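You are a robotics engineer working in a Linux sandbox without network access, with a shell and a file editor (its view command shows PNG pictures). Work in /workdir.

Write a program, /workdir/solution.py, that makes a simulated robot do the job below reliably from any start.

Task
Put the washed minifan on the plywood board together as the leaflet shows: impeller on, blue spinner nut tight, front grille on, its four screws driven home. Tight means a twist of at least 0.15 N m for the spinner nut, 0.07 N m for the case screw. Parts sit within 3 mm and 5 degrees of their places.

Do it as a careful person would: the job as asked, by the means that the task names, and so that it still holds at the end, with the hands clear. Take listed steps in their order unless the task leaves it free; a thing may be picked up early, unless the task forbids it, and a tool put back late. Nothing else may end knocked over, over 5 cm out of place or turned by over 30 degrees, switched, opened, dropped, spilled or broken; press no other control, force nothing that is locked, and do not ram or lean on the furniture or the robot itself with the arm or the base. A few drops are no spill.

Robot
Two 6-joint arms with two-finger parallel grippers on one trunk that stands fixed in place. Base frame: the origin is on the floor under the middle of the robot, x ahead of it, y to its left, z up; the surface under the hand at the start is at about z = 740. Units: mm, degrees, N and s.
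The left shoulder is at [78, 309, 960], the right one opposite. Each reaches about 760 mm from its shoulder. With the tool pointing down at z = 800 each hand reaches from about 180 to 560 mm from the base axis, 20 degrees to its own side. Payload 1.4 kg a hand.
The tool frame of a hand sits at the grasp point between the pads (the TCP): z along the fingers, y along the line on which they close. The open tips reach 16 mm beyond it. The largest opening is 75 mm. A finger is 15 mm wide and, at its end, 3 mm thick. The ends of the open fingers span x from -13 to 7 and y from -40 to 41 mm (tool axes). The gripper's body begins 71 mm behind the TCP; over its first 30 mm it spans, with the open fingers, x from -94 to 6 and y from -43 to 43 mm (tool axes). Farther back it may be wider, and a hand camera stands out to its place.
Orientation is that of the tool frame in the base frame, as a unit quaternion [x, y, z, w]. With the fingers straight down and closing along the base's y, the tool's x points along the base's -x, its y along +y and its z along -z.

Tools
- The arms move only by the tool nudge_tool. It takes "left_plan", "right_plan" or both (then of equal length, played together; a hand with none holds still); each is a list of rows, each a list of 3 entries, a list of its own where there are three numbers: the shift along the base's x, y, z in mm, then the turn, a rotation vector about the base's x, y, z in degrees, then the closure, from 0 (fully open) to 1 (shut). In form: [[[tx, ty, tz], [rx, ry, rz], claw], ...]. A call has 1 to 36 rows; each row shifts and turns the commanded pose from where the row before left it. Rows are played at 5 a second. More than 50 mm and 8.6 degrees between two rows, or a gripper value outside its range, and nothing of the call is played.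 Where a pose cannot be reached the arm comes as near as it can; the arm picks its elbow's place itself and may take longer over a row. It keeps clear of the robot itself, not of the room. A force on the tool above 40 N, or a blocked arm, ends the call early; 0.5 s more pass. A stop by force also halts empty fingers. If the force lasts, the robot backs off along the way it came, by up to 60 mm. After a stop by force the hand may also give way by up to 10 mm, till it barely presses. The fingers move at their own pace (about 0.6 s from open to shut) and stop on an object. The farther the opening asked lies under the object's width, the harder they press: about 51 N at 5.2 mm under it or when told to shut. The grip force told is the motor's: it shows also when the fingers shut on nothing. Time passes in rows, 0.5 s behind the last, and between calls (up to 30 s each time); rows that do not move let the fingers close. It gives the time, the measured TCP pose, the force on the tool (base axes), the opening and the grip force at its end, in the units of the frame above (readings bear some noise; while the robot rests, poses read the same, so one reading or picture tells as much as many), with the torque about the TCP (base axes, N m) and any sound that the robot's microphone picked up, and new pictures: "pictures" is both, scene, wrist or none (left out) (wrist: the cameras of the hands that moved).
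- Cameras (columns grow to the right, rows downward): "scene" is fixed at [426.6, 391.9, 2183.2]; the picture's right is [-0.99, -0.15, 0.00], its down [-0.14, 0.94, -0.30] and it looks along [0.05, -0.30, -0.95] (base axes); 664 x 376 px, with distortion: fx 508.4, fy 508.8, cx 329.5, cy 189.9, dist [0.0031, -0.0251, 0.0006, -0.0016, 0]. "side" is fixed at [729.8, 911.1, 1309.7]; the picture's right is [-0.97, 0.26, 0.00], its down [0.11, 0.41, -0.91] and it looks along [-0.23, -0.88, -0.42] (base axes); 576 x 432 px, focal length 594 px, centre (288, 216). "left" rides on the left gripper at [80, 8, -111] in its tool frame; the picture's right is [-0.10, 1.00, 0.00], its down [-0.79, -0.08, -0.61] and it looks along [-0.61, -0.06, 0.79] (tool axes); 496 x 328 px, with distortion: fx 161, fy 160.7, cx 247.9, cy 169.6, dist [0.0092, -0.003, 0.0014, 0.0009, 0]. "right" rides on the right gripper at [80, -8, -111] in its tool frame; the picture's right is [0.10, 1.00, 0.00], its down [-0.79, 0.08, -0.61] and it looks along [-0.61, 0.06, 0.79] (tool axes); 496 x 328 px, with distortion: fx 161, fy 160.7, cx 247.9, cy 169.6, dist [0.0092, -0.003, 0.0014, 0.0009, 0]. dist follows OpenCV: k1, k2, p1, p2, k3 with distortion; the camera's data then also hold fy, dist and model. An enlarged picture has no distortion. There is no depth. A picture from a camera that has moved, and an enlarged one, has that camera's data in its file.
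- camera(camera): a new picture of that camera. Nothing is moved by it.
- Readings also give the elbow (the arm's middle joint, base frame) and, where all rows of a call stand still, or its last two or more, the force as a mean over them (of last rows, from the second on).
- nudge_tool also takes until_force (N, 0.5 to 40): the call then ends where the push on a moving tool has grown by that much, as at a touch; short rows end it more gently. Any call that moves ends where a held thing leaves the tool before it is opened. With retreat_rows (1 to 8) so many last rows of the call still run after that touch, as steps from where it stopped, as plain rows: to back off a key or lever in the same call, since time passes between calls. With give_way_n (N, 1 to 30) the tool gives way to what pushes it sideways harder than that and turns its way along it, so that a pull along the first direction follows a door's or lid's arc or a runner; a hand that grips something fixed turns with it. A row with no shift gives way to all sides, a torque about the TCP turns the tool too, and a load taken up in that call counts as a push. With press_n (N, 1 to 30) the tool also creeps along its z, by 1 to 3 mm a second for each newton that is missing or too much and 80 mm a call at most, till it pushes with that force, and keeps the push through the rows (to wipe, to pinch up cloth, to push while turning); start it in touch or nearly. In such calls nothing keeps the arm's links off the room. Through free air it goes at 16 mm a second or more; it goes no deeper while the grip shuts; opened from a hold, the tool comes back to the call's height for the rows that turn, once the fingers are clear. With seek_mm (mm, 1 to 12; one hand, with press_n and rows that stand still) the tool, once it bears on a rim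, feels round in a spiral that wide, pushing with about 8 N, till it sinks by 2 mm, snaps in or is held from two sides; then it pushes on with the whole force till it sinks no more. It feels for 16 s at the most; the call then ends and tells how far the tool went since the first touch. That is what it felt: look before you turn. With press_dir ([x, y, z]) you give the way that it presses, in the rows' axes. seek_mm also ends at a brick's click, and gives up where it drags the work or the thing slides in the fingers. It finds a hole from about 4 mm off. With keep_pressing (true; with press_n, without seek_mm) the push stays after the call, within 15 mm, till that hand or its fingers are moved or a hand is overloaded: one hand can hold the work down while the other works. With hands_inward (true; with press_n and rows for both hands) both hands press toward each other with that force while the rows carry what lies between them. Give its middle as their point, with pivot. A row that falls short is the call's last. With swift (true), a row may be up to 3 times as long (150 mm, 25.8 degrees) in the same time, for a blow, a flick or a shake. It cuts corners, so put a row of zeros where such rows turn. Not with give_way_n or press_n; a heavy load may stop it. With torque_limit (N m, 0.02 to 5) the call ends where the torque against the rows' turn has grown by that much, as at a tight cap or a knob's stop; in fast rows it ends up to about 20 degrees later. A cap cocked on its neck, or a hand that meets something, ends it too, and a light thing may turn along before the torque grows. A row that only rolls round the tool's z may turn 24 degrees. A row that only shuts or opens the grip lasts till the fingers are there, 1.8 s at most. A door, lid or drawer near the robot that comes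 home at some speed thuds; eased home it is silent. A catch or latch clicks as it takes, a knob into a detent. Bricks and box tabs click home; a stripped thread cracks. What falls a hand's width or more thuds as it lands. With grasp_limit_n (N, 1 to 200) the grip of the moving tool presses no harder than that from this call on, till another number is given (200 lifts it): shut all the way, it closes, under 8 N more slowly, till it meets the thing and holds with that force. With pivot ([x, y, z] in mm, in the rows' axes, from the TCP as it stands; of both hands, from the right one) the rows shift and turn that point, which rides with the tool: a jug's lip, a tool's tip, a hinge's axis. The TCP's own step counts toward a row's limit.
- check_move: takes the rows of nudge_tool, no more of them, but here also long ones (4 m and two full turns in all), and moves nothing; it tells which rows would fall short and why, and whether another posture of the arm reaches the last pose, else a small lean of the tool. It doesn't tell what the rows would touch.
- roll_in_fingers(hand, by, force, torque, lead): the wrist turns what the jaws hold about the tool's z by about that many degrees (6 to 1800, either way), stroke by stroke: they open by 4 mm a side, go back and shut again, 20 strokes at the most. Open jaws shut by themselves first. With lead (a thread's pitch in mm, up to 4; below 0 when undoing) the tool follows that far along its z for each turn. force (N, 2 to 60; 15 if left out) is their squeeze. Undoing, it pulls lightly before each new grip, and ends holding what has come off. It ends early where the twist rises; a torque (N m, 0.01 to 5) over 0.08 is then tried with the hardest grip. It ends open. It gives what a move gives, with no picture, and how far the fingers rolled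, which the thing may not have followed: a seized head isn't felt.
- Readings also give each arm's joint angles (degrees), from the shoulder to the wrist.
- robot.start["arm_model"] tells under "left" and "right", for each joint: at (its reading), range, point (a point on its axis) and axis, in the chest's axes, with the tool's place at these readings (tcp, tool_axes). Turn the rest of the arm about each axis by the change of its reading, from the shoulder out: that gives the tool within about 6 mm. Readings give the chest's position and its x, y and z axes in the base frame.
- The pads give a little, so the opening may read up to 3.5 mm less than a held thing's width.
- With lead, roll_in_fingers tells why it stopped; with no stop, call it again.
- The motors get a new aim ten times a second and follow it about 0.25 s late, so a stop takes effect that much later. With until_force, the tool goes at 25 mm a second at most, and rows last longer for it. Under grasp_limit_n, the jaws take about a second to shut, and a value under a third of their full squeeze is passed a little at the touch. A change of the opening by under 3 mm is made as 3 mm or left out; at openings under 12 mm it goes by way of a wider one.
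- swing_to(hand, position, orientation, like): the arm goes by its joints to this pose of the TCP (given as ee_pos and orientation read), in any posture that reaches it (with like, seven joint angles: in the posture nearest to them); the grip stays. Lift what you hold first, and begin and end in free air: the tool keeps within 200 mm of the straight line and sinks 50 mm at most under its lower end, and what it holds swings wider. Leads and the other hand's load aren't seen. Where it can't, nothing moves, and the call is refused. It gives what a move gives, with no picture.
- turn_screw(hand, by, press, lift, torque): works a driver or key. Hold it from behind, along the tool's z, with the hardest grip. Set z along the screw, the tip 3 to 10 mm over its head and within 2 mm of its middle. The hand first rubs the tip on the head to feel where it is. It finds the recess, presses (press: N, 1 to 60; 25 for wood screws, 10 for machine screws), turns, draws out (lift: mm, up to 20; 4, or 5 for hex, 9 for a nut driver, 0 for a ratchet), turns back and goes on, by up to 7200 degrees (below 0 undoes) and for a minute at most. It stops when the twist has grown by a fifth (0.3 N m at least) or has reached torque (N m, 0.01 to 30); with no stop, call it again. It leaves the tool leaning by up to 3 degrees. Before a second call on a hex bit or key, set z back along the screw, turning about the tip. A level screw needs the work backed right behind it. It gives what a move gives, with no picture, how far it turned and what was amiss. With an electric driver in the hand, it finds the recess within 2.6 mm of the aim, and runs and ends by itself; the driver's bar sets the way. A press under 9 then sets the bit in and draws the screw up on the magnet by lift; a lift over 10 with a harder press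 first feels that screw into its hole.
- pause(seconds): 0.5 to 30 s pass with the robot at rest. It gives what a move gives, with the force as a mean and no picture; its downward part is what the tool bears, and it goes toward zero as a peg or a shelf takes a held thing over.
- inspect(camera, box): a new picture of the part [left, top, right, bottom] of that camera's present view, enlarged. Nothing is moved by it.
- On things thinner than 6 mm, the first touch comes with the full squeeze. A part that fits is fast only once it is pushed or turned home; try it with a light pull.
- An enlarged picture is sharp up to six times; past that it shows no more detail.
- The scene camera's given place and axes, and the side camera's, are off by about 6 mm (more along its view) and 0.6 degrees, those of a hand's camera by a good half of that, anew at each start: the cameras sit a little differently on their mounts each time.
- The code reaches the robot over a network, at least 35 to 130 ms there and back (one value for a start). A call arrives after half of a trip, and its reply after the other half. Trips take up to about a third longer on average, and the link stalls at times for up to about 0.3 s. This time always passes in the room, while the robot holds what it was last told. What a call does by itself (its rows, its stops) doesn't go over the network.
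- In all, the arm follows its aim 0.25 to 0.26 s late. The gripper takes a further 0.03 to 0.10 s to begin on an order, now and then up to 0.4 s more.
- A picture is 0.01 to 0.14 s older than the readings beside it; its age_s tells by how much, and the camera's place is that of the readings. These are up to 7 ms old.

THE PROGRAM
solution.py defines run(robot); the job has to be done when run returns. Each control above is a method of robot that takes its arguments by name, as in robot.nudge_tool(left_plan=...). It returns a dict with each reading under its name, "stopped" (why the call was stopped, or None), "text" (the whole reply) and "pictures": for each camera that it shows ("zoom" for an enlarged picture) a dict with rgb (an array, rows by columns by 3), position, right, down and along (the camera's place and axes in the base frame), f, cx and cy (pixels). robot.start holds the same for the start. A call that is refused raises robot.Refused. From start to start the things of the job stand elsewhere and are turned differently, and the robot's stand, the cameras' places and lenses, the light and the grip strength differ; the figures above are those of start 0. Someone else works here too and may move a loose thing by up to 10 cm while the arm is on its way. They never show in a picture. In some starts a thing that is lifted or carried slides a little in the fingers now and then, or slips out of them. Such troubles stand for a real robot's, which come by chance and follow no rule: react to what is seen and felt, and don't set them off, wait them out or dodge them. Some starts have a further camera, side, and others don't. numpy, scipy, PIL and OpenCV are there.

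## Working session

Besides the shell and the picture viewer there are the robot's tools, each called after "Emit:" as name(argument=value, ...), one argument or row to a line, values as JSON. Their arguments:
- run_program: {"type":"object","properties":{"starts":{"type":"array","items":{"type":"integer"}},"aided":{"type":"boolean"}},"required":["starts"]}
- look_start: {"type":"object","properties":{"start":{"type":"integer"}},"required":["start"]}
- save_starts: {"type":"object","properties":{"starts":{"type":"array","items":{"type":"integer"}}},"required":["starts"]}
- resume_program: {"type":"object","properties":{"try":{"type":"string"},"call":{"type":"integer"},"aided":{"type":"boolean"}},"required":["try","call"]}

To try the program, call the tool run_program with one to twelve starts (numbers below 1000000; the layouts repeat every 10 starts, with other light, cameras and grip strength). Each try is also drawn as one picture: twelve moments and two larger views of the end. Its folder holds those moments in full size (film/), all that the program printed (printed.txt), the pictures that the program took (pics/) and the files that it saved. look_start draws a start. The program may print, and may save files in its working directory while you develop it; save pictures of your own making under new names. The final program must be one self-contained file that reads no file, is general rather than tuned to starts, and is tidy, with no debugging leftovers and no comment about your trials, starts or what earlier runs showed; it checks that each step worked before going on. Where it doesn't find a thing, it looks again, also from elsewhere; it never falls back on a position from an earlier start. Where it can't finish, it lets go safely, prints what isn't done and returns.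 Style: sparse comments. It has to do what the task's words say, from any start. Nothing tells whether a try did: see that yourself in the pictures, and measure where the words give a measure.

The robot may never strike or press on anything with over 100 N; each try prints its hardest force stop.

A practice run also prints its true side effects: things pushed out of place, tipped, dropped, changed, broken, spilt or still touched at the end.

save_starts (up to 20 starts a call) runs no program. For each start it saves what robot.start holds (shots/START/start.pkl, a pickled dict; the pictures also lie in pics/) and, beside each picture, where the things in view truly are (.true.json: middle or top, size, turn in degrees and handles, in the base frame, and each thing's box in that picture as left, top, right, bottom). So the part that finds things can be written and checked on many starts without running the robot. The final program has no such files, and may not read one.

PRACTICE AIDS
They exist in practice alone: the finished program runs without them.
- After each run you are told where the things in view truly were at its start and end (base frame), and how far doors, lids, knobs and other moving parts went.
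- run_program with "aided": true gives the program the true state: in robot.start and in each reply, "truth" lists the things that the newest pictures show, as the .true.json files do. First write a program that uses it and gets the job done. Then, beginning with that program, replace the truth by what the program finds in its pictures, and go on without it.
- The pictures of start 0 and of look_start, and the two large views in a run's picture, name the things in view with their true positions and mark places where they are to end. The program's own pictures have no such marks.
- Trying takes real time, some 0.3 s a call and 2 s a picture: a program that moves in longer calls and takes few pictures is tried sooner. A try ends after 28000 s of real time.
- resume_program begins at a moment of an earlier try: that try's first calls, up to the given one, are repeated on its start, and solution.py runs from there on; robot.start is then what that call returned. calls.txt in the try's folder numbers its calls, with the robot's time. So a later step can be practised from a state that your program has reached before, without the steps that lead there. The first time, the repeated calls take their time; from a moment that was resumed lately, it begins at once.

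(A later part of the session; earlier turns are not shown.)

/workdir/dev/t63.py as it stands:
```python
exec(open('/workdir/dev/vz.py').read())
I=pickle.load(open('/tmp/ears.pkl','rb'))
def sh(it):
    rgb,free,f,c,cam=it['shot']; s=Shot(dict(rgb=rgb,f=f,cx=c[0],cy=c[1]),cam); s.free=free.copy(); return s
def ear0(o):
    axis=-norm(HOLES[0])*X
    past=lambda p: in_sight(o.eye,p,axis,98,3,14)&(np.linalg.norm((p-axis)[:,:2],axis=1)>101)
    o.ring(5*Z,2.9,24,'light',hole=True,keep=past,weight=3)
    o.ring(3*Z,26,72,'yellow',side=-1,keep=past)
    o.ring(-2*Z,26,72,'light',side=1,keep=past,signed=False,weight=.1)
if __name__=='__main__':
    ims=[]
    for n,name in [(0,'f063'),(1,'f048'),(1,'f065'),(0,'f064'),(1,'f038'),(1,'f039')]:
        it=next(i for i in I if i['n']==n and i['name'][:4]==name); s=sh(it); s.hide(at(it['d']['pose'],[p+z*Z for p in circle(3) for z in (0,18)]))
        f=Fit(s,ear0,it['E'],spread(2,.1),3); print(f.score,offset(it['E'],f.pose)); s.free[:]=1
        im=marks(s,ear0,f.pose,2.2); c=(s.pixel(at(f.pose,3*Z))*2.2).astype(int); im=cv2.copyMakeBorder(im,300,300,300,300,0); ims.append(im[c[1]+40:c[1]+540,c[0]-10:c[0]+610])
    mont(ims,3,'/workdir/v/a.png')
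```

```bash
cd /workdir && cat src/f_loose.py src/g_fan.py
```

```text
# ---------------------------------------------------------------- loose things

class Part:
    """A loose thing.

    Its outline, the ball round it, the height and width of its grip and its outermost points; the patch
    that it makes in a picture, the end of the board where it lies, how it rests there and the turns to try.
    sure is the score from which a fit is believed, pad the point of the tool that takes it when it lies.
    """

    def __init__(self, name, model, middle, radius, grip, width, hull,
                 patch=None, side=1, rest=np.eye(4), turns=(0,), sure=0.55, pad=None, opening=None):
        self.name, self.model, self.middle, self.radius, self.hull = name, model, middle * Z, radius, np.array(hull)
        self.grip, self.width, self.opening = grip * Z, width, opening or width + 24
        self.patch, self.side, self.rest, self.turns, self.sure, self.pad = patch, side, rest, turns, sure, pad


def circle(radius):
    return [radius * rot(Z * a)[:, 0] for a in range(0, 360, 30)]


IMPELLER = Part("impeller", impeller, 22, 35, 18, 32, circle(70), (Ground.white, 8500, 10), sure=0.75)
NUT = Part("spinner nut", nut, 10, 25, 6.5, 27.5, [0 * Z], (Ground.blue, 800, 2), -1)
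GRILLE = Part("grille", grille, 13, 140, 19, 42, circle(130), (Ground.yellow, 36000, 14), -1, shift(z=6.7), (0, 30, 60))
DRIVER = Part("screwdriver", screwdriver, 102, 120, DRIVER_REACH, 34, [0 * Z, 100 * Z, 205 * Z], (Ground.black, 2100, 4), 1,
              pose((-157, 0, 7), rot(Y * 87.5)), (0, 180), 0.6, (0, 0, 3))
STANDING_SCREW = Part("screw", screw_in_holder, 4.5, 18, 12.5, 9, [0 * Z], opening=22)
SET_SCREW = Part("screw", head_on_ear, SCREW, 10, 13.5, 9, [0 * Z], opening=16)
UPRIGHT_SCREW = Part("screw", screw, 9.5, 12, 12.5, 9, [0 * Z], sure=0.52, opening=18)
LYING_SCREW = Part("screw", screw, 9.5, 12, 16.2, 9, [0 * Z, SCREW * Z], (Ground.pale, 100, 14), 1,
                   pose((-10.8, 0, 2.4), rot(Y * 81.6)), (0, 180), 0.48, (2.5, 0, 12.5), 20)
LOOKOUTS = (200, -20), (100, -130), (280, 60), (0, 100), (-150, -100), (-250, 60)


def look(hand, part, guess, doubt, tries=3):
    """The part's pose as the hand sees it near the guess, or None."""
    radius = part.radius + 2.5 * np.sqrt(doubt[0, 0])
    fit = Fit(hand.shot(at(guess, part.middle), radius), part.model, guess, doubt, tries)
    return fit.pose if fit.score > min(part.sure - 0.03, 0.6) and fit.count > 25 else None


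def patches(hand, part, spot):
    """Where round the spot the part may lie, and which way, in the board's frame. Places on the board come first."""
    mask, area, bridge = part.patch
    shot = hand.shot(spot, 160) if area < 500 else hand.shot()
    for centre, radius in zip([0 * Z, *HOLES], (102, 29, 29, 29, 29)):
        shot.hide(at(hand.board, [centre + p + z * Z for p in circle(radius) for z in (15, -40)]))
    ground = Ground(shot, hand.board, at(part.rest, part.middle)[2] - RIM_HEIGHT, 450, 280)
    found = []
    for point, way in list(ground.blobs(mask(ground), area, bridge))[:3]:
        lower = BOARD * (abs(point[:2]) > BOARD_SIZE / 2).any()
        x, y, _ = shot.on_plane(shot.pixel(at(hand.board, point)), hand.board, point[2] - lower)
        found.append(shift(x, y, -RIM_HEIGHT - lower) @ spin(way))
    return sorted(found, key=lambda T: -T[2, 3])


def search(hand, part, *forms):
    """Looks over the board and the table for the part, then from close by whether it is there in any of its forms."""
    doubt = lambda form: carried(spread(*2 * [min(form.radius / 2, 12)], 3, 0.6, 0.6, 10 if len(form.turns) > 1 else 0.1), form.rest)
    for x, y in LOOKOUTS:
        spot = at(hand.board, (part.side * x, y, -RIM_HEIGHT))
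        for place in patches(hand, part, spot) if look_from(hand, spot, 380, 5) else ():
            point = at(hand.board @ place, at(part.rest, part.middle) * Z)
            if not look_from(hand, point, 280, 5):
                continue
            shot = hand.shot(point, 1.2 * part.radius + 30)
            fits = [Fit(shot, form.model, hand.board @ place @ spin(a) @ form.rest, doubt(form), 6)
                    for form in (part, *forms) for a in form.turns]
            fit = max(fits, key=lambda fit: fit.score)
            if fit.score > part.sure and fit.count > 40:
                return fit.pose
    raise Failed(f"the {part.name} was not found")


def least_lean(hand, points, swings=(0,)):
    """The most upright lean at which the hand reaches all the points at ease, also when swung round them."""
    reaches = lambda lean: all(hand.room(gripping(p, hand.toward(p) + a, lean), 24) > 4 for p in points for a in swings)
    return next((lean for lean in range(10, 48, 2) if reaches(lean)), 48)


def comes_down(hand, grip):
    """Whether the hand can come down to the grip, with its fingertips off the pegs."""
    tips = at(inv(hand.board) @ grip, [(0, -11, 16), (0, 11, 16)])
    off_pegs = np.linalg.norm(tips[:, None] - HOLDERS + 12 * Z, axis=2).min() > 15
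    return off_pegs and hand.clear(grip) and hand.can(shift(z=35) @ grip, grip)


def upright_grip(hand, part, seen, place, swings=(0,)):
    """A way to take the standing part, as a function of its pose, with which it can be stood at the place."""
    point = at(seen, part.grip)
    lean = max(least_lean(hand, [point + 35 * Z]), least_lean(hand, [place + part.grip + z * Z for z in (0, 30)], swings))
    for aside in sorted(range(-90, 91, 15), key=abs):
        yaw = hand.toward(point) + aside
        if comes_down(hand, gripping(point, yaw, lean)):
            return lambda T: gripping(at(T, part.grip), yaw, lean)
    return None


def holds(hand, part):
    return abs(hand.gap + 1.5 - part.width) < 3.5


def take(hand, part, seen, grip, force=35):
    """Takes the part up from about where it was seen. True if it is then the hand's load."""
    hand.travel(shift(z=35) @ grip(seen), gap=part.opening)
    seen = look(hand, part, seen, carried(spread(5, 5, 2.5, 0.5, 0.5, 1), part.rest))
    if seen is None:
        return False
    hand.move(shift(z=20) @ grip(seen), grip(seen), pace=(7, 4), rest=1)
    for _ in range(2):
        hand.settle(grip(seen), within=0.8)
        before, closer = grip(seen), look(hand, part, seen, carried(spread(1.5, 0.4), part.rest))
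        seen = seen if closer is None else closer
        if norm(offset(before, grip(seen))[:3]) < 1.5:
            break
    held, source = inv(hand.pose) @ seen, inv(hand.board) @ seen
    held[1, 3] -= at(held, part.grip)[1]
    hand.move(gap=0, rest=1, grasp_limit_n=force)
    if holds(hand, part):
        hand.homes.setdefault(part.name, source)
        if not hand.move(shift(z=25) @ hand.pose, pace=(5, 4)) and holds(hand, part):
            hand.load = Load(hand, part, held, source)
            return True
    hand.move(gap=part.opening, rest=1)
    return False


class Load:
    """A part in a hand, to be brought upright over a spot of the fan. Heights are those of its origin over that spot."""

    def __init__(self, hand, part, held, source, spot=0 * Z):
        self.hand, self.part, self.held, self.source = hand, part, held, source
        self.spot, self.frame, self.yaw = spot, hand.board, hand.toward(at(hand.board, spot))

    @property
    def hull(self):
        return at(self.held, self.part.hull)

    def goal(self, z, swing=0, aside=0 * Z):
        T = self.frame @ pose(self.spot + aside + z * Z)
        now = heading(np.cross((T @ inv(self.held))[:3, 1], Z))
        turn = self.yaw + swing - now
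        return T @ spin(turn - wrap(turn, 90) if self.part is GRILLE else turn) @ inv(self.held)

    def place(self):
        return at(inv(self.frame) @ self.hand.pose, self.held[:3, 3]) - self.spot

    def swing(self):
        return wrap(heading(np.cross(self.hand.pose[:3, 1], Z)) - self.yaw)

    def ahead(self, swing):
        return rot(Z * (self.yaw + swing)) @ X @ self.frame[:3, :3]

    def sight_fan(self):
        seen = sight(self.hand)
        self.frame = self.hand.board if seen is None else seen

    def in_hand(self):
        """Looks how the part sits in the fingers. False if it is not there."""
        for doubt, tries in ((spread(1, 1.5), 3), (spread(5, 5), 18)) if holds(self.hand, self.part) else ():
            seen = look(self.hand, self.part, self.hand.pose @ self.held, carried(doubt, pose(-self.part.grip)), tries)
            if seen is not None:
                self.held = inv(self.hand.pose) @ seen
                return True
        return False

    def set_on(self, hover, above, passed, seat, swing=0):
        """Lowers the part toward its seat till it has passed a height, anew where it catches. False if it does not."""
        hand, ahead = self.hand, self.ahead(swing)
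        hand.travel(self.goal(hover, swing), -RIM_HEIGHT)
        swing = self.swing()
        for step in (0, 0, -1.5, 1.5, -3, 3):
            if not self.in_hand():
                break
            self.sight_fan()
            hand.settle(self.goal(above, swing, step * ahead), self.held[:3, 3])
            hand.move(self.goal(seat - 4, swing, step * ahead), pace=(2, 2), rest=1)
            if self.place()[2] > seat + 0.5:
                hand.move(*(self.goal(seat - 4, swing, step * ahead + p) for p in circle(2.5) + [0 * Z]), rest=1)
            if self.place()[2] < passed:
                return holds(hand, self.part)
            hand.move(self.goal(hover, swing), pace=(5, 4))
        return False

    def draw_tight(self, turn, twist):
        """Turns on in small steps till the wrist feels the twist. False if the stroke ends before that."""
        last = 0
        for swing in np.arange(self.swing() - 1, -DRIVER_SWING, -5):
            turn(swing, rest=2)
            if last + self.hand.twist > 2 * twist:
                return True
            last = self.hand.twist
        return False

    def let_go(self):
        self.hand.release(self.part.opening)

    def lay(self, place=None):
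        """Lays the part down at a pose on the board, or where it was taken."""
        hand, place = self.hand, self.source if place is None else place
        goal = lambda z: hand.board @ shift(z=z) @ place @ inv(self.held)
        if hand.gap > 2 and not hand.travel(goal(25), -RIM_HEIGHT):
            self.in_hand()
            hand.settle(goal(12), within=1)
            hand.move(goal(-3), pace=(3, 2), rest=1)
        self.let_go()


def lying_grip(part, turn, lean):
    """A grip on a lying part, as a function of its pose. With turn 180 its tip is on the camera's side."""
    return lambda T: pose(at(T, part.grip), leaning(heading(-T[:3, 2]) + turn, lean)) @ pose(np.negative(part.pad))


def free_places(hand, part, grip, near):
    """Poses in which the part lies free on the board and the grip reaches it, the least turned first."""
    places = [shift(x, y, -RIM_HEIGHT) @ spin(a) @ pose(-at(part.rest, part.middle) * X) @ part.rest
              for x in range(170, 300 if part is DRIVER else 240, 30) for y in (0, 30, 60) for a in range(0, 360, 15)]
    for place in sorted(places, key=lambda T: between(T[:3, 2], near[:3, 2]) + 0.2 * norm(T[:2, 3] - near[:2, 3])):
        p = at(place, np.linspace(part.hull[0], part.hull[-1], 12))[:, :2]
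        free = (abs(p) < BOARD_SIZE / 2 - 20).all() and np.hypot(*p.T).min() > 145
        if free and np.linalg.norm(p[:, None] - HOLDERS[:, :2], axis=2).min() > 55:
            T = grip(hand.board @ place)
            if min(hand.room(T), hand.room(shift(z=35) @ T)) > 14 and comes_down(hand, T):
                yield place


def move_lying(hand, part, seen, places):
    """Moves a lying part to the first of the places to which a grip leads."""
    grips = [lying_grip(part, turn + slant, lean)
             for slant in ((0,) if part is DRIVER else (0, 30, -30)) for lean in (0, 20, 35, -20) for turn in (0, 180)]
    grips = [grip for grip in grips if comes_down(hand, grip(seen))]
    for place in places if grips else ():
        for grip in (grip for grip in grips if comes_down(hand, grip(hand.board @ place))):
            if take(hand, part, seen, grip):
                hand.load.lay(place)
            return
    raise Failed(f"the {part.name} lies out of reach")


def take_lying(hand, part, seen, grip):
    """Takes a lying part firmly by this grip, or else lays it handier for that. True if it is the hand's load."""
    if hand.room(grip(seen)) > 5 and comes_down(hand, grip(seen)):
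        return take(hand, part, seen, grip, 200)
    move_lying(hand, part, seen, free_places(hand, part, grip, inv(hand.board) @ seen))
    return False


# ---------------------------------------------------------------- impeller, nut and grille

IMPELLER_SEAT, NUT_START, NUT_SEAT, NUT_PITCH, NUT_TWIST = -41, -5.5, -11, 1.0, 0.3


def pick(hand, part, swings=(0,), seen=None):
    """Takes the part from where it was seen or is found, so that it can be put on the fan."""
    for _ in range(4):
        seen = search(hand, part) if seen is None else seen
        grip = upright_grip(hand, part, seen, hand.board[:3, 3], swings)
        if grip is None:
            raise Failed(f"the {part.name} lies out of reach")
        if take(hand, part, seen, grip):
            return hand.load
        seen = None
    raise Failed(f"the {part.name} could not be picked up")


def on_shaft(hand, part, seat):
    """The part's pose on the shaft, or None, and whether it is down on its seat."""
    for aside in (0, 30, -30):
        seated = inspect_fan(hand, (230, 25, aside)) @ shift(z=seat)
        seen = look(hand, part, seated, spread(0.4, 0.4, 6, 0.5, 0.5, 0.1), 6)
        if seen is not None and norm(offset(seated, seen)[:3]) < 4:
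            return seen, True
    return seen, False


def put_impeller(hand):
    seen = None
    for _ in range(4):
        load, seen = pick(hand, IMPELLER, seen=seen), None
        if not load.set_on(25, 4, -6, -8):
            load.lay()
            continue
        hand.move(load.goal(IMPELLER_SEAT - 5), pace=(3, 2), rest=1)
        load.let_go()
        seen, seated = on_shaft(hand, IMPELLER, IMPELLER_SEAT)
        if seated:
            return hand.park()
    raise Failed("the impeller does not go onto its shaft")


def arc(step, start, end, pose_at):
    return [pose_at(a) for a in np.linspace(start, end, int(np.ceil(abs(end - start) / step)) + 1)[1:]]


def run_nut_down(load):
    """Turns the nut on by quarter turns. True once it is tight."""
    hand, top = load.hand, min(load.place()[2], NUT_START + 1)
    for stroke in range(45):
        z = top - min(stroke * NUT_PITCH / 4, NUT_START - NUT_SEAT + 1)
        turn = lambda end, **how: hand.move(*arc(7.6, load.swing(), end, lambda a: load.goal(z - 3, a)), **how)
        if (turn(-45, torque_limit=0.15) or hand.twist > 0.15) and load.draw_tight(turn, NUT_TWIST):
            return True
        hand.move(load.goal(z - 0.5, load.swing()), gap=38, rest=1)
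        hand.move(*arc(15, load.swing(), 45, lambda a: load.goal(z - 0.5, a)), pace=(50, 20), swift=True)
        hand.catch_up(0.4)
        hand.move(load.goal(z - 0.5, 45), gap=0, rest=1, grasp_limit_n=45)
        if not holds(hand, NUT):
            break
    return False


def put_nut(hand):
    calibrate(hand)
    for _ in range(4):
        load = pick(hand, NUT, (-45, 45))
        if not load.set_on(12, 4, -3.5, NUT_START, 45):
            load.lay()
            continue
        hand.load = None
        try:
            tight = run_nut_down(load)
        finally:
            load.let_go()
        seen, seated = on_shaft(hand, NUT, NUT_SEAT)
        if tight and seated:
            return
        if seen is not None:
            raise Failed("the spinner nut does not come tight on the impeller")
    raise Failed("the spinner nut does not go onto the shaft")


def on_cage(hand):
    """The grille's pose on the cage, or None, and whether it sits there with its ears over the bosses."""
    for aside in (0, 30, -30):
        seen = look(hand, GRILLE, hand.board, spread(4, 2), 18) if look_from(hand, hand.board[:3, 3], 270, 25, aside) else None
        if seen is not None and (abs(offset(hand.board, seen)) < (4, 4, 3.5, 1.5, 1.5, 1.5)).all():
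            return seen, True
    return seen, False


def put_grille(hand, other):
    seen = None
    for _ in range(4):
        load, seen = pick(hand, GRILLE, seen=seen), None
        if not load.set_on(32, 10, 3, 0):
            load.lay(hand.homes[GRILLE.name])
            inspect_fan(hand)
            continue
        load.let_go()
        seen, seated = on_cage(hand)
        if seated:
            hand.fan = other.fan = grille
            return hand.park()
    raise Failed("the grille does not sit on the cage")
```

```bash
cd /workdir && cat src/h_screws.py src/i_drive.py src/j_run.py
```

```text
# ---------------------------------------------------------------- the screws

HEAD_LOOSE, HEAD_HOME = 14.3, 10.0
FRONT_VIEWS = (400, 30, 30, 35), (400, 30, 20, 35), (400, 30, 40, 35)
SIDE_VIEWS = (420, 30, -40, 45), (440, 30, -30, 45), (420, 30, -50, 40)
LOW_VIEWS = (340, 40, -35, 40), (360, 40, -20, 35)


def crossing(rays, points, pull=0):
    """The point nearest to the lines through the points along the rays, if a weight may pull it toward zero."""
    across = [np.eye(3) - np.outer(ray, ray) for ray in rays]
    return np.linalg.solve(sum(across) + pull, sum(P @ p for P, p in zip(across, points)))


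class Guided(Load):
    """A load whose tip is brought to one of the holes under the eye of the other hand."""

    def __init__(self, hand, eye, part, hole, height):
        super().__init__(hand, part, hand.load.held, hand.load.source, hole + height * Z)
        self.eye, self.hole, self.seen = eye, hole, eye.board

    def tip(self):
        return inv(self.frame) @ self.hand.pose @ self.held

    def sight_from(self, views):
        """What sight_tip finds from the first of the views that shows the tip."""
        for view in views:
            if holds(self.hand, self.part) and look_from(self.eye, at(self.eye.board, self.hole + 40 * Z), *view):
                seen = sight(self.eye)
                self.seen = self.eye.board if seen is None else seen
                found = self.sight_tip()
                if found:
                    return found
        raise Failed(f"the {self.part.name}'s tip is not to be seen over the hole")

    def correct(self, rays, places, deviations, axis=None):
        """Takes in the lines on which the tip was seen, given how far off it may be ahead, aside and up. Returns how far it was."""
        ahead, tip = self.ahead(self.swing()), self.tip()
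        pull = np.array([ahead, np.cross(Z, ahead), Z]).T * 0.6 / deviations
        way = crossing(rays, [place - self.place() for place in places], pull @ pull.T)
        tilt = 0 * Z if axis is None else np.degrees(np.cross(tip[:3, 2], axis))
        self.held = inv(self.hand.pose) @ self.frame @ pose(tip[:3, 3] + way, rot(tilt) @ tip[:3, :3])
        return norm(way)


class Insertion(Guided):
    """A screw on its way into its hole."""

    def __init__(self, hand, eye, hole):
        super().__init__(hand, eye, UPRIGHT_SCREW, hole, HEAD_LOOSE - SCREW)
        along_pads = spin(heading(self.held[1, :3]) - 90)
        self.held, self.source = self.held @ along_pads, self.source @ along_pads

    def find_tip(self, hand, fan):
        """A hand's ray to the tip and the screw's pose, in the frame of the fan as that hand sees it."""
        shot = hand.shot(at(fan @ self.tip(), 5 * Z), 20)
        shot.hide_gripper(fan @ inv(self.frame) @ self.hand.pose, self.hand.gap)
        fit = Fit(shot, shank, fan @ self.tip(), carried(spread(3, 1, 2, 1, 6, 0.1), shift(z=-15)), 9)
        if fit.score < 0.6 or fit.count < 12:
            return None
        tip, camera = inv(fan) @ fit.pose, inv(fan) @ shot.camera
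        return unit(tip[:3, 3] - camera[:3, 3]), tip

    def sight_tip(self):
        return self.find_tip(self.eye, self.seen)

    def hover(self, swing, watched):
        """Brings the tip over the hole. It comes from above each time, so that the joints lag as they will on the way in."""
        for _ in range(5):
            self.hand.move(*(self.goal(z, swing) for z in (19, 16, 14, 13)))
            self.sight_fan()
            sights = [watched and self.sight_tip() or self.sight_from(LOW_VIEWS + SIDE_VIEWS), self.find_tip(self.hand, self.frame)]
            rays, tips = zip(*filter(None, sights))
            askew = between(tips[0][:3, 2], self.tip()[:3, 2]) > 6
            self.correct(rays, [T[:3, 3] - self.spot for T in tips], (4, 1, 2), tips[0][:3, 2] if askew else None)
            self.hand.catch_up(0.7)
            if norm(self.place()[:2]) < 0.7 and not askew:
                return
            watched = True

    def set_in(self):
        """True once the tip has sunk into the thread's mouth, past the top of the boss."""
        hand, swings = self.hand, sorted(range(-45, 76, 15), key=abs)
        swing = next((a for a in swings if comes_down(hand, self.goal(0, a))), None)
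        if swing is None or hand.travel(self.goal(24, swing), -RIM_HEIGHT):
            return False
        for attempt, passed in enumerate((0.9, 1.2, 1.7, 4)):
            self.hover(swing, attempt > 0)
            hand.move(self.goal(-2, swing), pace=(2, 2), rest=1)
            if self.place()[2] < passed:
                return holds(hand, self.part)
        return False


def farthest_first(hand, points):
    return sorted(map(tuple, points), key=lambda p: -norm(at(hand.board, p) - hand.base))


def take_standing(hand, part, seen, hole):
    grip = upright_grip(hand, part, seen, at(hand.board, hole))
    return grip is not None and take(hand, part, seen, grip, 200)


def fetch_screw(hand, full, hole):
    """Takes a screw from one of the full holders, or else one that has fallen."""
    for holder in 2 * full:
        if take_standing(hand, STANDING_SCREW, hand.board @ pose(holder + (STANDING - SCREW) * Z), hole):
            return full.remove(holder)
    full.clear()
    for _ in range(6):
        seen = search(hand, LYING_SCREW, UPRIGHT_SCREW)
        if seen[2, 2] > 0.7:
            take_standing(hand, UPRIGHT_SCREW, seen, hole)
        else:
            take_lying(hand, LYING_SCREW, seen, lying_grip(LYING_SCREW, 180, -18))
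        if hand.load:
            return
    raise Failed("a fallen screw could not be picked up")


def stand_screw(hand, eye, hole):
    """Stands the held screw in the hole, or puts it back. True if it went in."""
    hand.load = Insertion(hand, eye, hole)
    try:
        went_in = hand.load.set_in()
    except Failed:
        went_in = False
    if went_in:
        hand.release(13.5)
    eye.park()
    if not went_in:
        hand.load.lay()
    return went_in


def find_heads(hand):
    """For each hole, where a head stands at it in the fan's frame, as seen from three sides, or None."""
    lines = {tuple(hole): [] for hole in HOLES}
    for aside in (-40, 0, 40):
        fan = inspect_fan(hand, (310, 25 if aside else 5, aside))
        for hole, found in lines.items():
            seen = look(hand, SET_SCREW, fan @ pose(hole + (HEAD_LOOSE - SCREW) * Z), spread(2.5, 2.5, 2, 0.5, 0.5, 0.1), 6)
            if seen is not None:
                top, eye = at(inv(fan), [at(seen, SCREW * Z), at(hand.pose, hand.mount[:3, 3])])
                found.append((unit(top - eye), top))
    tops = {hole: crossing(*zip(*found)) if len(found) > 1 else None for hole, found in lines.items()}
    return {hole: top if top is not None and top[2] > HEAD_HOME else None for hole, top in tops.items()}


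def put_screw(hand, eye, full, hole, astray):
    """Puts a screw in the hole: the one whose head stands astray beside it, if there is one."""
    for _ in range(5):
        if astray is None:
            fetch_screw(hand, full, hole)
        elif not take_standing(hand, SET_SCREW, hand.board @ pose(astray - SCREW * Z), hole):
            return
        source = hand.load.source[:3, 3]
        if stand_screw(hand, eye, hole) or astray is not None:
            return
        full += [holder for holder in map(tuple, HOLDERS) if norm(source - holder) < 14]
    raise Failed("a screw does not go into its hole")


def put_screws(hand, eye):
    inspect_fan(hand)
    full, wrong = farthest_first(hand, HOLDERS), dict.fromkeys(map(tuple, HOLES))
    for play in (2.0, 2.3, 2.6, 3.0):
        for hole in farthest_first(hand, wrong):
            put_screw(hand, eye, full, np.array(hole), wrong[hole])
        wrong = {hole: top for hole, top in find_heads(hand).items() if top is None or norm((top - hole)[:2]) > play}
        if not wrong:
            return
    raise Failed("not all screws stand in their holes")


# ---------------------------------------------------------------- driving
# The wrist cannot stand over the long driver, so the hand holds it from the side and swings round the screw.

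HOVER, SCREW_PITCH, PUSH, SCREW_TWIST = 4.5, 0.7, 10, 0.22
STEPS = np.array([-45, -15, 15, 45])
DRIVING_GRIP = lying_grip(DRIVER, 180, DRIVER_LEAN - 90)


class Drive(Guided):
    """The screwdriver at work on one screw. Heights are the tip's over the head."""

    def __init__(self, hand, eye, hole):
        super().__init__(hand, eye, DRIVER, hole, HEAD_LOOSE)
        self.leads = np.full(len(STEPS), -0.5)

    def sight_tip(self):
        """From where the eye is: its ray, the top of the screw's head and the driver's pose, in the fan's frame."""
        shot = self.eye.shot(at(self.seen, self.hole + 60 * Z), 60)
        for wider in (1, 3):
            doubt = carried(wider ** 2 * spread(4, 4, 3, 2, 2, 0.1), shift(z=-DRIVER_REACH))
            tip = Fit(shot, driver_tip, self.seen @ self.tip(), doubt, 18 * wider)
            if tip.score > 0.55:
                break
        shot.hide(at(tip.pose, [p + z * Z for p in circle(3.5) for z in (2, 40)]))
        top = Fit(shot, head_on_ear, self.seen @ pose(self.spot - SCREW * Z), spread(1.5, 1.5, 2, 0.5, 0.5, 0.1), 6)
        if min(top.score, tip.score) < 0.5:
            return None
        top, tip, camera = (inv(self.seen) @ T for T in (top.pose, tip.pose, shot.camera))
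        return unit(tip[:3, 3] - camera[:3, 3]), at(top, SCREW * Z), tip

    def aim(self):
        """Measures from two sides how the driver stands over the screw. Returns how high the head is."""
        rays, tops, tips = zip(self.sight_from(FRONT_VIEWS), self.sight_from(SIDE_VIEWS))
        axis = unit(np.cross(*(np.cross(ray, T[:3, 2]) for ray, T in zip(rays, tips))))
        self.correct(rays, [T[:3, 3] - top for T, top in zip(tips, tops)], 20, axis * np.sign(axis[2]))
        return crossing(rays, tops)[2]

    def shifted(self):
        """Whether the driver has swung or slid so far in the fingers that it needs a new grip."""
        return (abs(offset(DRIVER.rest, DRIVING_GRIP(DRIVER.rest) @ self.held)[:3]) > (25, 25, 11)).any()

    def descent(self):
        return [self.goal(HOVER + z, 45) for z in (5, 2, 0.5, 0)]

    def hover(self):
        """Brings the tip over the recess: the arm tells its height, and one picture the rest. False if that won't do."""
        for _ in range(4):
            ray, top, tip = self.sight_tip() or self.sight_from(SIDE_VIEWS)
            if self.correct([ray], [tip[:3, 3] - top], (2, 1, 0.3)) > 3.5:
                break
            self.hand.catch_up(0.6)
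            if norm(self.place()[:2]) < 1.4:
                return True
            self.hand.move(self.goal(HOVER + 5, 45), *self.descent())
        return False

    def pressed(self, T, share):
        return self.hand.pushing(T, self.held[:3, 3], -share * PUSH * Z)

    def seated(self, swing, share=1.0):
        lead = np.interp(swing, STEPS, self.leads) * unit(self.ahead(swing) - Z)
        return self.pressed(self.goal(-3 * share, swing, share * lead), share)

    def ease(self):
        """Learns from the tipping moment in the fingers how far to lead the tip, so that it is pushed straight down."""
        tipping = self.hand.moment @ self.hand.pose[:3, 1] + 0.03
        self.leads = np.clip(self.leads - 3 * tipping * (STEPS < self.swing() + 25), -7, 4)

    def land(self):
        """Sets the tip into the recess and presses on it. Returns how high it then stands."""
        self.hand.move(self.goal(2, 45), self.goal(0, 45), *(self.seated(45, share) for share in (0.1, 0.4, 1)))
        return self.place()[2]

    def turn(self, end, **how):
        self.hand.move(*arc(8, self.swing(), end, self.seated), pace=(30, 8.5), **how)
        self.ease()

    def stroke(self):
        """A quarter turn in steps. True if the screw has come tight."""
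        self.ease()
        for end in STEPS[-2::-1]:
            self.turn(end)
            if self.hand.twist > 0.13:
                return self.draw_tight(self.turn, SCREW_TWIST)
        return False

    def lift(self, *onward):
        """Draws the tip out of the recess and swings back."""
        swing, place = self.swing(), self.place()
        out = self.pressed(self.goal(0, swing, place), 0.4), self.goal(2, swing, place), self.goal(5, swing, place * (X + Y))
        self.hand.move(*out, *arc(19, swing - 1, 45, lambda a: self.goal(12, a)), *onward, pace=(50, 20), swift=True)

    def strokes(self, count):
        """Turns the screw on for as long as the tip lands as deep as before. True once it is tight."""
        self.hand.catch_up(1)
        self.hand.move(self.goal(12, 45), *self.descent(), grasp_limit_n=200)
        lowest, highest = -6.5, 1
        for left in reversed(range(count)):
            if not self.hover():
                break
            z = self.land()
            landed = lowest < z < highest
            tight = landed and self.stroke()
            self.spot[2] = max(self.spot[2] - landed * SCREW_PITCH / 4, HEAD_HOME)
            if tight or not landed or not left:
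                self.lift()
                return tight
            lowest, highest = z - 1.8, z + 1.3
            self.lift(*self.descent())
        self.hand.move(self.goal(12, 45))
        return False

    def run_down(self):
        """Drives the screw home. The driver shifts in the fingers, so it is measured anew every few strokes."""
        self.hand.travel(self.goal(18, 45), -RIM_HEIGHT)
        tight = 0
        for _ in range(15):
            if self.aim() < HEAD_HOME + 1.4 * tight and tight:
                return
            if tight > 1 or self.shifted():
                break
            tight = tight + 1 if self.strokes(8) else 0
        raise Failed("a screw does not go home")


def fetch_driver(hand):
    if not any(take_lying(hand, DRIVER, search(hand, DRIVER), DRIVING_GRIP) for _ in range(6)):
        raise Failed("the screwdriver could not be picked up")


def drive_screw(hand, eye, hole):
    """Drives one screw, with a new grip on the screwdriver where the old one fails."""
    for left in reversed(range(5)):
        if not hand.load:
            fetch_driver(hand)
        hand.load = Drive(hand, eye, hole)
        try:
            hand.load.run_down()
            return eye.park()
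        except Failed:
            if not left:
                raise
            eye.park()
            hand.load.lay()


def drive_screws(hand, eye):
    for hole in HOLES[[2, 0, 3, 1]]:
        drive_screw(hand, eye, hole)


def return_driver(hand):
    """Lays the screwdriver where it was first taken from."""
    home = hand.homes.get(DRIVER.name)
    for _ in range(4):
        if home is None:
            return
        seen = search(hand, DRIVER)
        miss = inv(hand.board @ home) @ seen
        if norm(at(miss, DRIVER.middle) - DRIVER.middle) < 18 and between(miss[:3, 2], Z) < 12:
            return
        move_lying(hand, DRIVER, seen, [home])
    raise Failed("the screwdriver is not back in its place")


# ---------------------------------------------------------------- the job

def empty(hand):
    if hand.load:
        hand.load.lay()


def run(robot):
    left, right = Hand(robot, "left"), Hand(robot, "right")
    work = [("board in reach", draw_board, left, right), ("impeller on", put_impeller, right),
            ("spinner nut tight", put_nut, left), ("grille on", put_grille, left, right),
            ("screws in", put_screws, right, left), ("screws driven home", drive_screws, right, left)]
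    clearing = [("left hand empty", empty, left), ("left hand clear", left.park), ("right hand empty", empty, right),
                ("screwdriver back", return_driver, right), ("board back", return_board, right), ("right hand clear", right.park)]

    def succeeds(name, step, *hands):
        try:
            step(*hands)
        except (Failed, robot.Refused) as trouble:
            print(f"Not done: {name} ({trouble}).")
            return False
        print(f"Done: {name}.")
        return True

    while work and succeeds(*work.pop(0)):
        pass
    for name, *_ in work:
        print(f"Not done: {name}.")
    for step in clearing:
        succeeds(*step)
```

```bash
cd /workdir && cat dev/watch.py dev/e32.py dev/mk.sh dev/w.py dev/lg.py; ls dev; ls -d runs/* 2>/dev/null | tail -5; ls
```

```text
def wrapf(name, show, owner=None):
    f = getattr(owner, name) if owner else globals()[name]
    def g(*a, **k):
        try: r = f(*a, **k)
        except Failed as e: log('>>', name, 'FAILED', e); raise
        try: log('>>', name, *show(r, *a, **k))
        except Exception as e: log('>> showerr', name, repr(e))
        return r
    g.__name__ = name
    setattr(owner, name, g) if owner else globals().__setitem__(name, g)
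LAST = {}
_getattr = Spy.__getattr__
def _ga(s, k):
    f = _getattr(s, k)
    if k not in ('inspect', 'camera'): return f
    def g(**kw):
        o = f(**kw); LAST.update(truth(o)); return o
    return g
Spy.__getattr__ = _ga
def tr(*names): return [(n[:9], [(t['centre'], t['yaw'], t['tilt']) for t in LAST.get(n, [])]) for n in names]
def trs(p): return [(t['centre'], t['yaw'], t['tilt']) for t in LAST.get('case screw', []) if norm((np.array(t['centre']) - p)[:2]) < 25]
TRUE = {'impeller': 'fan impeller', 'spinner nut': 'spinner nut', 'grille': 'front grille', 'screw': 'case screw', 'screwdriver': 'cross screwdriver'}
now = lambda h: 't%.0f' % h.robot.last.get('time', h.reply['time'])
wrapf('slide_board', lambda r, h, way: (now(h), way, h.board[:3, 3], heading(h.board[:3, 0]), tr('motor cage')))
wrapf('calibrate', lambda r, h: (now(h), h.side, h.bias, h.board[:3, 3], tr('motor cage')))
wrapf('search', lambda r, h, p, *f: (now(h), p.name, at(r, p.middle), 'on board', at(inv(h.board) @ r, p.middle), heading(r[:3, 2]), tr(TRUE[p.name])))
wrapf('take', lambda r, h, p, *a: (now(h), p.name, r, h.gap, h.load and h.load.held[:3, 3]))
wrapf('set_on', lambda r, s, *a: (now(s.hand), s.part.name, r, s.place(), 'tilt', between((s.hand.pose @ s.held)[:3, 2], Z)), Load)
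wrapf('in_hand', lambda r, s: (s.part.name, r, s.held[:3, 3], s.held[:3, 2]), Load)
wrapf('lay', lambda r, s, *a: (now(s.hand), s.part.name), Load)
wrapf('draw_tight', lambda r, s, *a: (now(s.hand), r, s.swing(), s.hand.twist, s.place()), Load)
wrapf('run_nut_down', lambda r, s: (now(s.hand), r, s.place()))
wrapf('on_shaft', lambda r, h, p, z: (now(h), p.name, r[1], r[0] is not None and offset(h.board @ shift(z=z), r[0]), tr(TRUE[p.name], 'motor cage')))
wrapf('on_cage', lambda r, h: (now(h), r[1], r[0] is not None and offset(h.board, r[0]), tr('front grille', 'motor cage')))
wrapf('find_heads', lambda r, h: (now(h), [(None if t is None else t - k, trs(at(h.board, k))) for k, t in (h.shot() and r).items()]))
wrapf('aim', lambda r, s: (now(s.hand), s.hole[:2], 'top %.2f spot %.2f' % (r, s.spot[2]), s.place(), 'tilt %.1f' % between(s.tip()[:3, 2], Z), s.held[:3, 3], trs(at(s.hand.board, s.hole))), Drive)
wrapf('sight_tip', lambda r, s: (r and (r[1] - s.spot, r[2][:3, 3] - r[1] - s.place()), trs(at(s.hand.board, s.hole))), Drive)
wrapf('land', lambda r, s: (now(s.hand), s.place(), s.hand.force[2], s.hand.twist), Drive)
wrapf('turn', lambda r, s, *a, **k: ('%.0f' % s.swing(), s.place(), 'leads', s.leads, 'tip %.2f' % (s.hand.moment @ s.hand.pose[:3, 1]), 'tw', s.hand.twist, s.hand.force[2], s.hand.gap, s.hand.reply[s.hand.side + '_grasp_force']), Drive)
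def rel(s):
    c = (LAST.get('motor cage') or LAST.get('front grille'))[0]; y = heading(s.hand.board[:3, 0]); B = pose((*c['centre'][:2], 841), rot(Z * (y + wrap(c['yaw'] - y, 90))))
    return [(at(inv(B), t['centre']) - s.hole, t['yaw'], t['tilt']) for t in LAST.get('case screw', []) if norm((at(inv(B), t['centre']) - s.hole)[:2]) < 25]
wrapf('find_tip', lambda r, s, h, fan: (h.side, r and (r[0], r[1][:3, 3] - s.spot, r[1][:3, 2]), 'arm', s.place(), 'TRUE', rel(s)), Insertion)
wrapf('correct', lambda r, s, *a: ('%.2f' % r, s.place(), s.held[:3, 3], s.held[:3, 2]), Guided)
wrapf('hover', lambda r, s, *a: (now(s.hand), s.place()), Insertion)
wrapf('set_in', lambda r, s: (now(s.hand), r, s.hole[:2], s.place(), s.hand.force, s.hand.shot() and rel(s)), Insertion)
wrapf('stand_screw', lambda r, h, e, hole: (now(h), r, h.shot() and trs(at(h.board, hole))))
wrapf('strokes', lambda r, s, n: (now(s.hand), r), Drive)
wrapf('drive_screw', lambda r, h, e, hole: (now(h), hole, trs(at(h.board, hole))))
for _k in ('draw_board', 'put_impeller', 'put_nut', 'put_grille', 'put_screws', 'drive_screws', 'return_driver', 'return_board'):
    wrapf(_k, lambda r, *h: (now(h[0]), 'call', h[0].robot.n))
_run = run
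DROPS = {}
_travel = Hand.travel
def _dtravel(s, goal, height=80, gap=None):
    if s.robot.last.get('time', 0) > LIMIT[0]: LIMIT[0] += 200; raise Failed('time')
    if s.load and DROPS.get(s.load.part.name):
        k = DROPS[s.load.part.name].pop(0)
        if k is not None:
            r = s.route(goal, height); s.move(*r[:max(int(len(r) * k), 1)]); s.move(gap=s.load.part.opening, rest=2); s.move(gap=0, rest=3)
            snap(s, 'drop_%d' % s.robot.n, None, 0); log('>> DROPPED', s.load.part.name, at(inv(s.board), s.pose[:3, 3]), tr(TRUE[s.load.part.name]))
            return 'left the tool'
    return _travel(s, goal, height, gap)
Hand.travel = _dtravel
_ground = Ground.__init__
def _kground(s, shot, frame, z, *a):
    _ground(s, shot, frame, z, *a); _n[0] += 1; keep(shot, 'g%03d_%d' % (_n[0], z))
Ground.__init__ = _kground
LIMIT = [1000]
def run(robot):
    global put_impeller, put_nut, return_board, return_driver
    robot = Spy(robot); n = which(robot); log('START', n)
    put_impeller = lambda h: h.park(); put_nut = calibrate
    full = Drive.run_down
    def short(s):
        if norm(s.hole - HOLES[n % 4]) < 1: return full(s)
        s.hand.travel(s.goal(18, 45), -RIM_HEIGHT); s.aim(); s.strokes(2)
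    Drive.run_down = short
    if n == 10: DROPS.update({'screw': [0.1, None, 0.25, None, None, None]})
    if n == 13: DROPS.update({'screw': [0.1, 0.2, 0.25]})
    _run(robot)
#!/bin/bash
cd /workdir; cat src/*.py dev/hooks.py "$@" > solution.py; python3 -m py_compile solution.py
import sys,re
# w.py RUN from to [names]  -> watch lines
f=f'/workdir/runs/{sys.argv[1]}/log.txt'; a,b=sys.argv[2:4]; names=sys.argv[4].split(',') if len(sys.argv)>4 else None; on=a=='-'; n=0
for l in open(f):
    m=re.match(r'#(\d+)',l)
    if m: n=int(m[1])
    w=l.split()
    if on and (l.startswith('>>') and (not names or w[1] in names) or m and 'stopped' in l and 'torque' not in l or names and re.sub(r'f\d+_','f_',w[0]) in names):
        l=re.sub(r'(\d\.\d)\d+',r'\1',l) if not l.startswith('  ') else l
        print(n,re.sub(r'\.0\b','',re.sub(r'\[ +','[',re.sub(r' +',' ',l.rstrip())))[:330].replace('>> ',''))
    if l.startswith('>> '+a): on=True
    if l.startswith('>> '+b): break
import sys,re
f=sys.argv[1]; f=f if f.endswith('.txt') else f'/workdir/runs/{f}/log.txt'
a=int(sys.argv[2]) if len(sys.argv)>2 else 0; b=int(sys.argv[3]) if len(sys.argv)>3 else 10**9
skip=sys.argv[4].split(',') if len(sys.argv)>4 else []
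n=a if a==0 else -1
for l in open(f):
    m=re.match(r'#(\d+) (\S+)',l)
    if m: n=int(m[1])
    if a<=n<=b and not (m and (m[2] in skip or '#' in skip) and 'stopped' not in l and 'reach' not in l and 'sound' not in l):
        l=re.sub(r'\[ +','[',re.sub(r' +',' ',l.rstrip())); l=re.sub(r'(\d\.\d)\d+',r'\1',l) if m else l
        print(l[:260])
cover.py
crop.py
dm.py
e1.py
e10.py
e11.py
e12.py
e13.py
e14.py
e15.py
e16.py
e17.py
e18.py
e19.py
e2.py
e20.py
e21.py
e22.py
e23.py
e24.py
e3.py
e30.py
e31.py
e32.py
e4.py
e5.py
e6.py
e7.py
e8.py
e9.py
ed.py
hooks.py
kin.py
lg.py
lib0.py
meas.py
mk.sh
mock.py
mont.py
names.py
prep.py
pv.py
rs.sh
t1.py
t10.py
t11.py
t12.py
t13.py
t14.py
t15.py
t16.py
t17.py
t18.py
t19.py
t2.py
t20.py
t21.py
t22.py
t23.py
t24.py
t3.py
t30.py
t31.py
t32.py
t33.py
t34.py
t35.py
t36.py
t37.py
t38.py
t4.py
t40.py
t41.py
t42.py
t5.py
t50.py
t51.py
t52.py
t53.py
t54.py
t6.py
t60.py
t61.py
t62.py
t63.py
t64.py
t65.py
t66.py
t67.py
t7.py
t8.py
t9.py
vz.py
w.py
watch.py
runs/034_start5
runs/034_start6
runs/034_start7
runs/034_start8
runs/034_start9
__pycache__
dev
old
pics
runs
shots
solution.py
src
start0
v
```

```bash
cd /workdir && cat dev/t67.py; cat dev/hooks.py 2>/dev/null | head -80
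```

```text
exec(open('/workdir/dev/t63.py').read().split("if __name")[0])
import re
rows=[]; prev=None; bad=[]
for it in I:
    s=sh(it); f=Fit(s,screw_over_ear,it['d']['guess'],it['d']['doubt'],9)
    s.hide(at(f.pose,[p+z*Z for p in circle(3.2) for z in (0.5,SCREW)])); e=Fit(s,ear,it['E'],spread(1.5,.1),3)
    F=e.pose@inv(pose(it['hole'],rot(Z*heading(it['hole'])))); tip=inv(F)@f.pose; cam=inv(F)@s.camera
    it.update(ray=unit(tip[:3,3]-cam[:3,3]),tip=tip[:3,3]-it['hole']-(HEAD_LOOSE-SCREW)*Z,sc=(f.score,f.count,e.score,e.count),eo=offset(it['E'],e.pose)[:3],axis=tip[:3,2])
    if f.score<.65 or e.score<.65: bad.append(marks(s,ear,e.pose,.8) if e.score<.65 else marks(sh(it),screw_over_ear,f.pose,.8)); print('low',it['n'],it['name'],it['side'],np.array(it['sc']))
    if it['side']=='right' and prev and prev['side']=='left' and min(it['sc'][0],it['sc'][2],prev['sc'][0],prev['sc'][2])>.55:
        p=crossing([it['ray'],prev['ray']],[it['tip'],prev['tip']]); gap=(it['tip']-prev['tip'])@unit(np.cross(it['ray'],prev['ray']))
        t=eval(re.sub(r'array','',it['line'].split('TRUE')[1]))[0]
        rows.append([it['n'],*it['hole'][:2],gap,*(p-t[0]+(0,-8.2,5)),between(prev['axis'],Z),t[2],*it['eo'],*prev['eo']])
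    prev=it
R=np.array(rows); print(len(R),'mean',R.mean(0)[3:],'\nsd',R.std(0)[3:],'\nmax',abs(R).max(0)[3:])
for h in HOLES: k=np.linalg.norm(R[:,1:3]-h[:2],axis=1)<1; print(h[:2],k.sum(),R[k,3:7].mean(0),R[k,3:7].std(0))
for side in('left','right'): print(side,np.percentile([i['sc'] for i in I if i['side']==side],[0,5,50],axis=0))
mont(bad[:20],5,'/workdir/v/a.png')


# ======== development only
import pickle, time, sys
np.set_printoptions(precision=2, suppress=True, linewidth=190)
_log = None; _n = [0]; _t0 = time.time()
def log(*a):
    global _log
    _log = _log or open('log.txt', 'w')
    print(*a, file=_log, flush=True)
class Spy:
    def __init__(s, r): s.r = r; s.n = 0; s.last = r.start
    def __getattr__(s, k):
        f = getattr(s.r, k)
        if not callable(f) or k == 'Refused': return f
        def g(**kw):
            o = f(**kw); s.n += 1; s.last = o; return o
        return g
def truth(o):
    th = {}
    for t in o.get('truth', []): th.setdefault(t['name'], []).append(t)
    return th
_move = Hand.move
def _lmove(s, *a, **k):
    r = _move(s, *a, **k); o = s.reply; b = inv(s.board) @ s.pose
    log('#%d %s t%.1f %s at' % (s.robot.n, sys._getframe(1).f_code.co_name, o['time'], s.side[0]), b[:3, 3], 'err', s.reading[:3, 3] - s.aim[:3, 3], rotvec(s.reading @ inv(s.aim)),
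        'F', s.force, 'M', o[s.side + '_moment'], 'gap', s.gap, o[s.side + '_grasp_force'], r or '', note(o))
    return r
Hand.move = _lmove
_fit = Fit.__init__
def _lfit(s, shot, model, guess, doubt, tries=4):
    t = time.time(); _fit(s, shot, model, guess, doubt, tries); _n[0] += 1
    name = 'f%03d_%s' % (_n[0], model.__name__.strip('<>'))
    log('   ', name, 'score %.2f n %d' % (s.score, s.count), 'off', offset(guess, s.pose), '%.1fs' % (time.time() - t))
    pickle.dump(dict(rgb=cv2.imencode('.png', shot.rgb.astype(np.uint8))[1], free=cv2.imencode('.png', shot.free)[1], f=shot.f, centre=shot.centre, camera=shot.camera, guess=guess, doubt=doubt, tries=tries,
                     pose=s.pose, score=s.score, information=s.information, meta=getattr(shot, 'meta', None), model=model.__name__, pixel=Edges(shot, model, s.pose).pixel), open(name + '.pkl', 'wb'))
Fit.__init__ = _lfit
def keep(shot, name):
    pickle.dump(dict(rgb=cv2.imencode('.png', shot.rgb.astype(np.uint8))[1], free=cv2.imencode('.png', shot.free)[1], f=shot.f, centre=shot.centre, camera=shot.camera, meta=getattr(shot, 'meta', None)), open(name + '.pkl', 'wb'))
def true_board(o):
    t = truth(o).get('fan board'); return t and (t[0]['centre'], t[0]['yaw'])
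def note(o):
    return ' | '.join(l for l in o['text'].split('\n') if not l.startswith(('left_', 'right_', 'time:', 'chest', 'truth', 'left joints', 'right joints')) and l.strip())[:330]
import base64, zlib
def checkpoint(robot, name, hands, **more):
    st = {h.side: {k: v for k, v in h.__dict__.items() if k not in ('robot', 'reply', 'wide', 'claw_')} for h in hands}
    for h in hands: st[h.side]['wide'] = (h.wide.f, h.wide.centre, h.wide.free.shape)
    pickle.dump(dict(call=robot.n, hands=st, more=more), open('ck_%s.pkl' % name, 'wb')); log('CHECKPOINT', name, robot.n)
def restore(robot):
    d = pickle.loads(base64.b64decode(STATE)); hs = []; robot.n = d['call']
    for side in ('left', 'right'):
        h = Hand.__new__(Hand); h.__dict__.update(d['hands'][side]); h.robot = robot; f, c, sh = h.wide
        h.wide = Shot(dict(rgb=np.zeros(sh + (3,)), f=f, cx=c[0], cy=c[1]), np.eye(4)); h.reply = robot.start; hs.append(h)
    return hs[0], hs[1], d['more']
def tell(robot, *names):
    for t in robot.last.get('truth', []):
        if t['name'] in names: log('      TRUE', t['name'], t['centre'], t['yaw'], t['tilt'], t['foot_top_z'])
def snap(hand, name, point, radius):
    s = hand.shot(point, radius); keep(s, name); return s
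_shot = Hand.shot
def _lshot(s, *a, **k):
    r = _shot(s, *a, **k); o = s.robot.last; z = o['pictures']['zoom']
    r.meta = dict(side=s.side, base=s.base, joints=s.joints, bias=s.bias, mount=s.mount, board=s.board, gap=s.gap, aim=s.aim, q7=s.reply[s.side + '_joint angles'], nominal=Shot(z).camera, hand=s.pose)
    return r
Hand.shot = _lshot
def which(robot):
    return {(427, 392, 2183): 0, (-199, 170, 1553): 1, (663, -369, 1670): 2, (495, -937, 1241): 3, (-372, 214, 1212): 4, (483, 953, 1227): 5, (186, 120, 1801): 6, (109, -720, 1111): 7, (-183, 270, 1545): 8, (190, -966, 1233): 9, (894, 807, 1130): 10, (702, 894, 1215): 11, (316, 79, 1820): 12, (515, -924, 1279): 13, (636, 1013, 1180): 14, (-556, -30, 1401): 15, (118, -960, 1170): 16, (244, -753, 1199): 17, (-376, 247, 1176): 18, (355, -676, 1396): 19}.get(tuple(round(x) for x in robot.start['pictures']['scene']['position']), -1)
```

```bash
cd /workdir && ls -d runs/034*; for s in 6 8; do echo == $s; cat runs/034_start$s/printed.txt | tail -12; done; python3 dev/w.py 034_start6 put_screws return_board search,take,lay,drive_screw,drive_screws,return_driver | head -20; python3 dev/w.py 034_start6 - put_impeller slide_board,calibrate
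```

```text
runs/034_start0
runs/034_start1
runs/034_start10
runs/034_start13
runs/034_start2
runs/034_start3
runs/034_start4
runs/034_start5
runs/034_start6
runs/034_start7
runs/034_start8
runs/034_start9
== 6
Done: board in reach.
Done: impeller on.
Done: spinner nut tight.
Done: grille on.
Done: screws in.
Not done: screws driven home (the screwdriver lies out of reach).
Done: left hand empty.
Done: left hand clear.
Done: right hand empty.
Done: screwdriver back.
Done: board back.
Done: right hand clear.
== 8
Done: board in reach.
Done: impeller on.
Done: spinner nut tight.
Done: grille on.
Done: screws in.
Done: screws driven home.
Done: left hand empty.
Done: left hand clear.
Done: right hand empty.
Not done: screwdriver back (the screwdriver lies out of reach).
Done: board back.
Done: right hand clear.
316 search t353 screwdriver [411.9 -369.6 759.4 ] on board [328. 3.9 -82.1] 165 [('cross scr', [([407, -366, 769], -15, 0)])]
316 drive_screw FAILED the screwdriver lies out of reach
316 drive_screws FAILED the screwdriver lies out of reach
322 return_driver t356 call 322
13 calibrate t23 right [-0.6 0.3 -0.3 -3.8 2. -3.6 -0.3 0.5 2.9] [608.4 27.4 840.9] [('motor cag', [([616, 23, 797], -105, 0)])]
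30 slide_board t55 [112.2 -102 0. ] [491.6 -51.1 841.2] -105.1 [('motor cag', [([501, -54, 797], -105, 0)])]
42 calibrate t79 left [0 0.1 0.1 -3.3 1.7 5 -0.2 0 2.9 ] [496.1 -55.3 841.2] [('motor cag', [([501, -54, 797], -105, 0)])]
340 slide_board t384 [-106.1 91.5 -0. ] [636 48.7 840.5] -103 [('motor cag', [([643, 42, 797], -104, 0)])]
357 slide_board t407 [22.7 -27.2 -0. ] [612.5 37.3 840.7] -103.5 [('motor cag', [([621, 30, 797], -104, 0)])]
```

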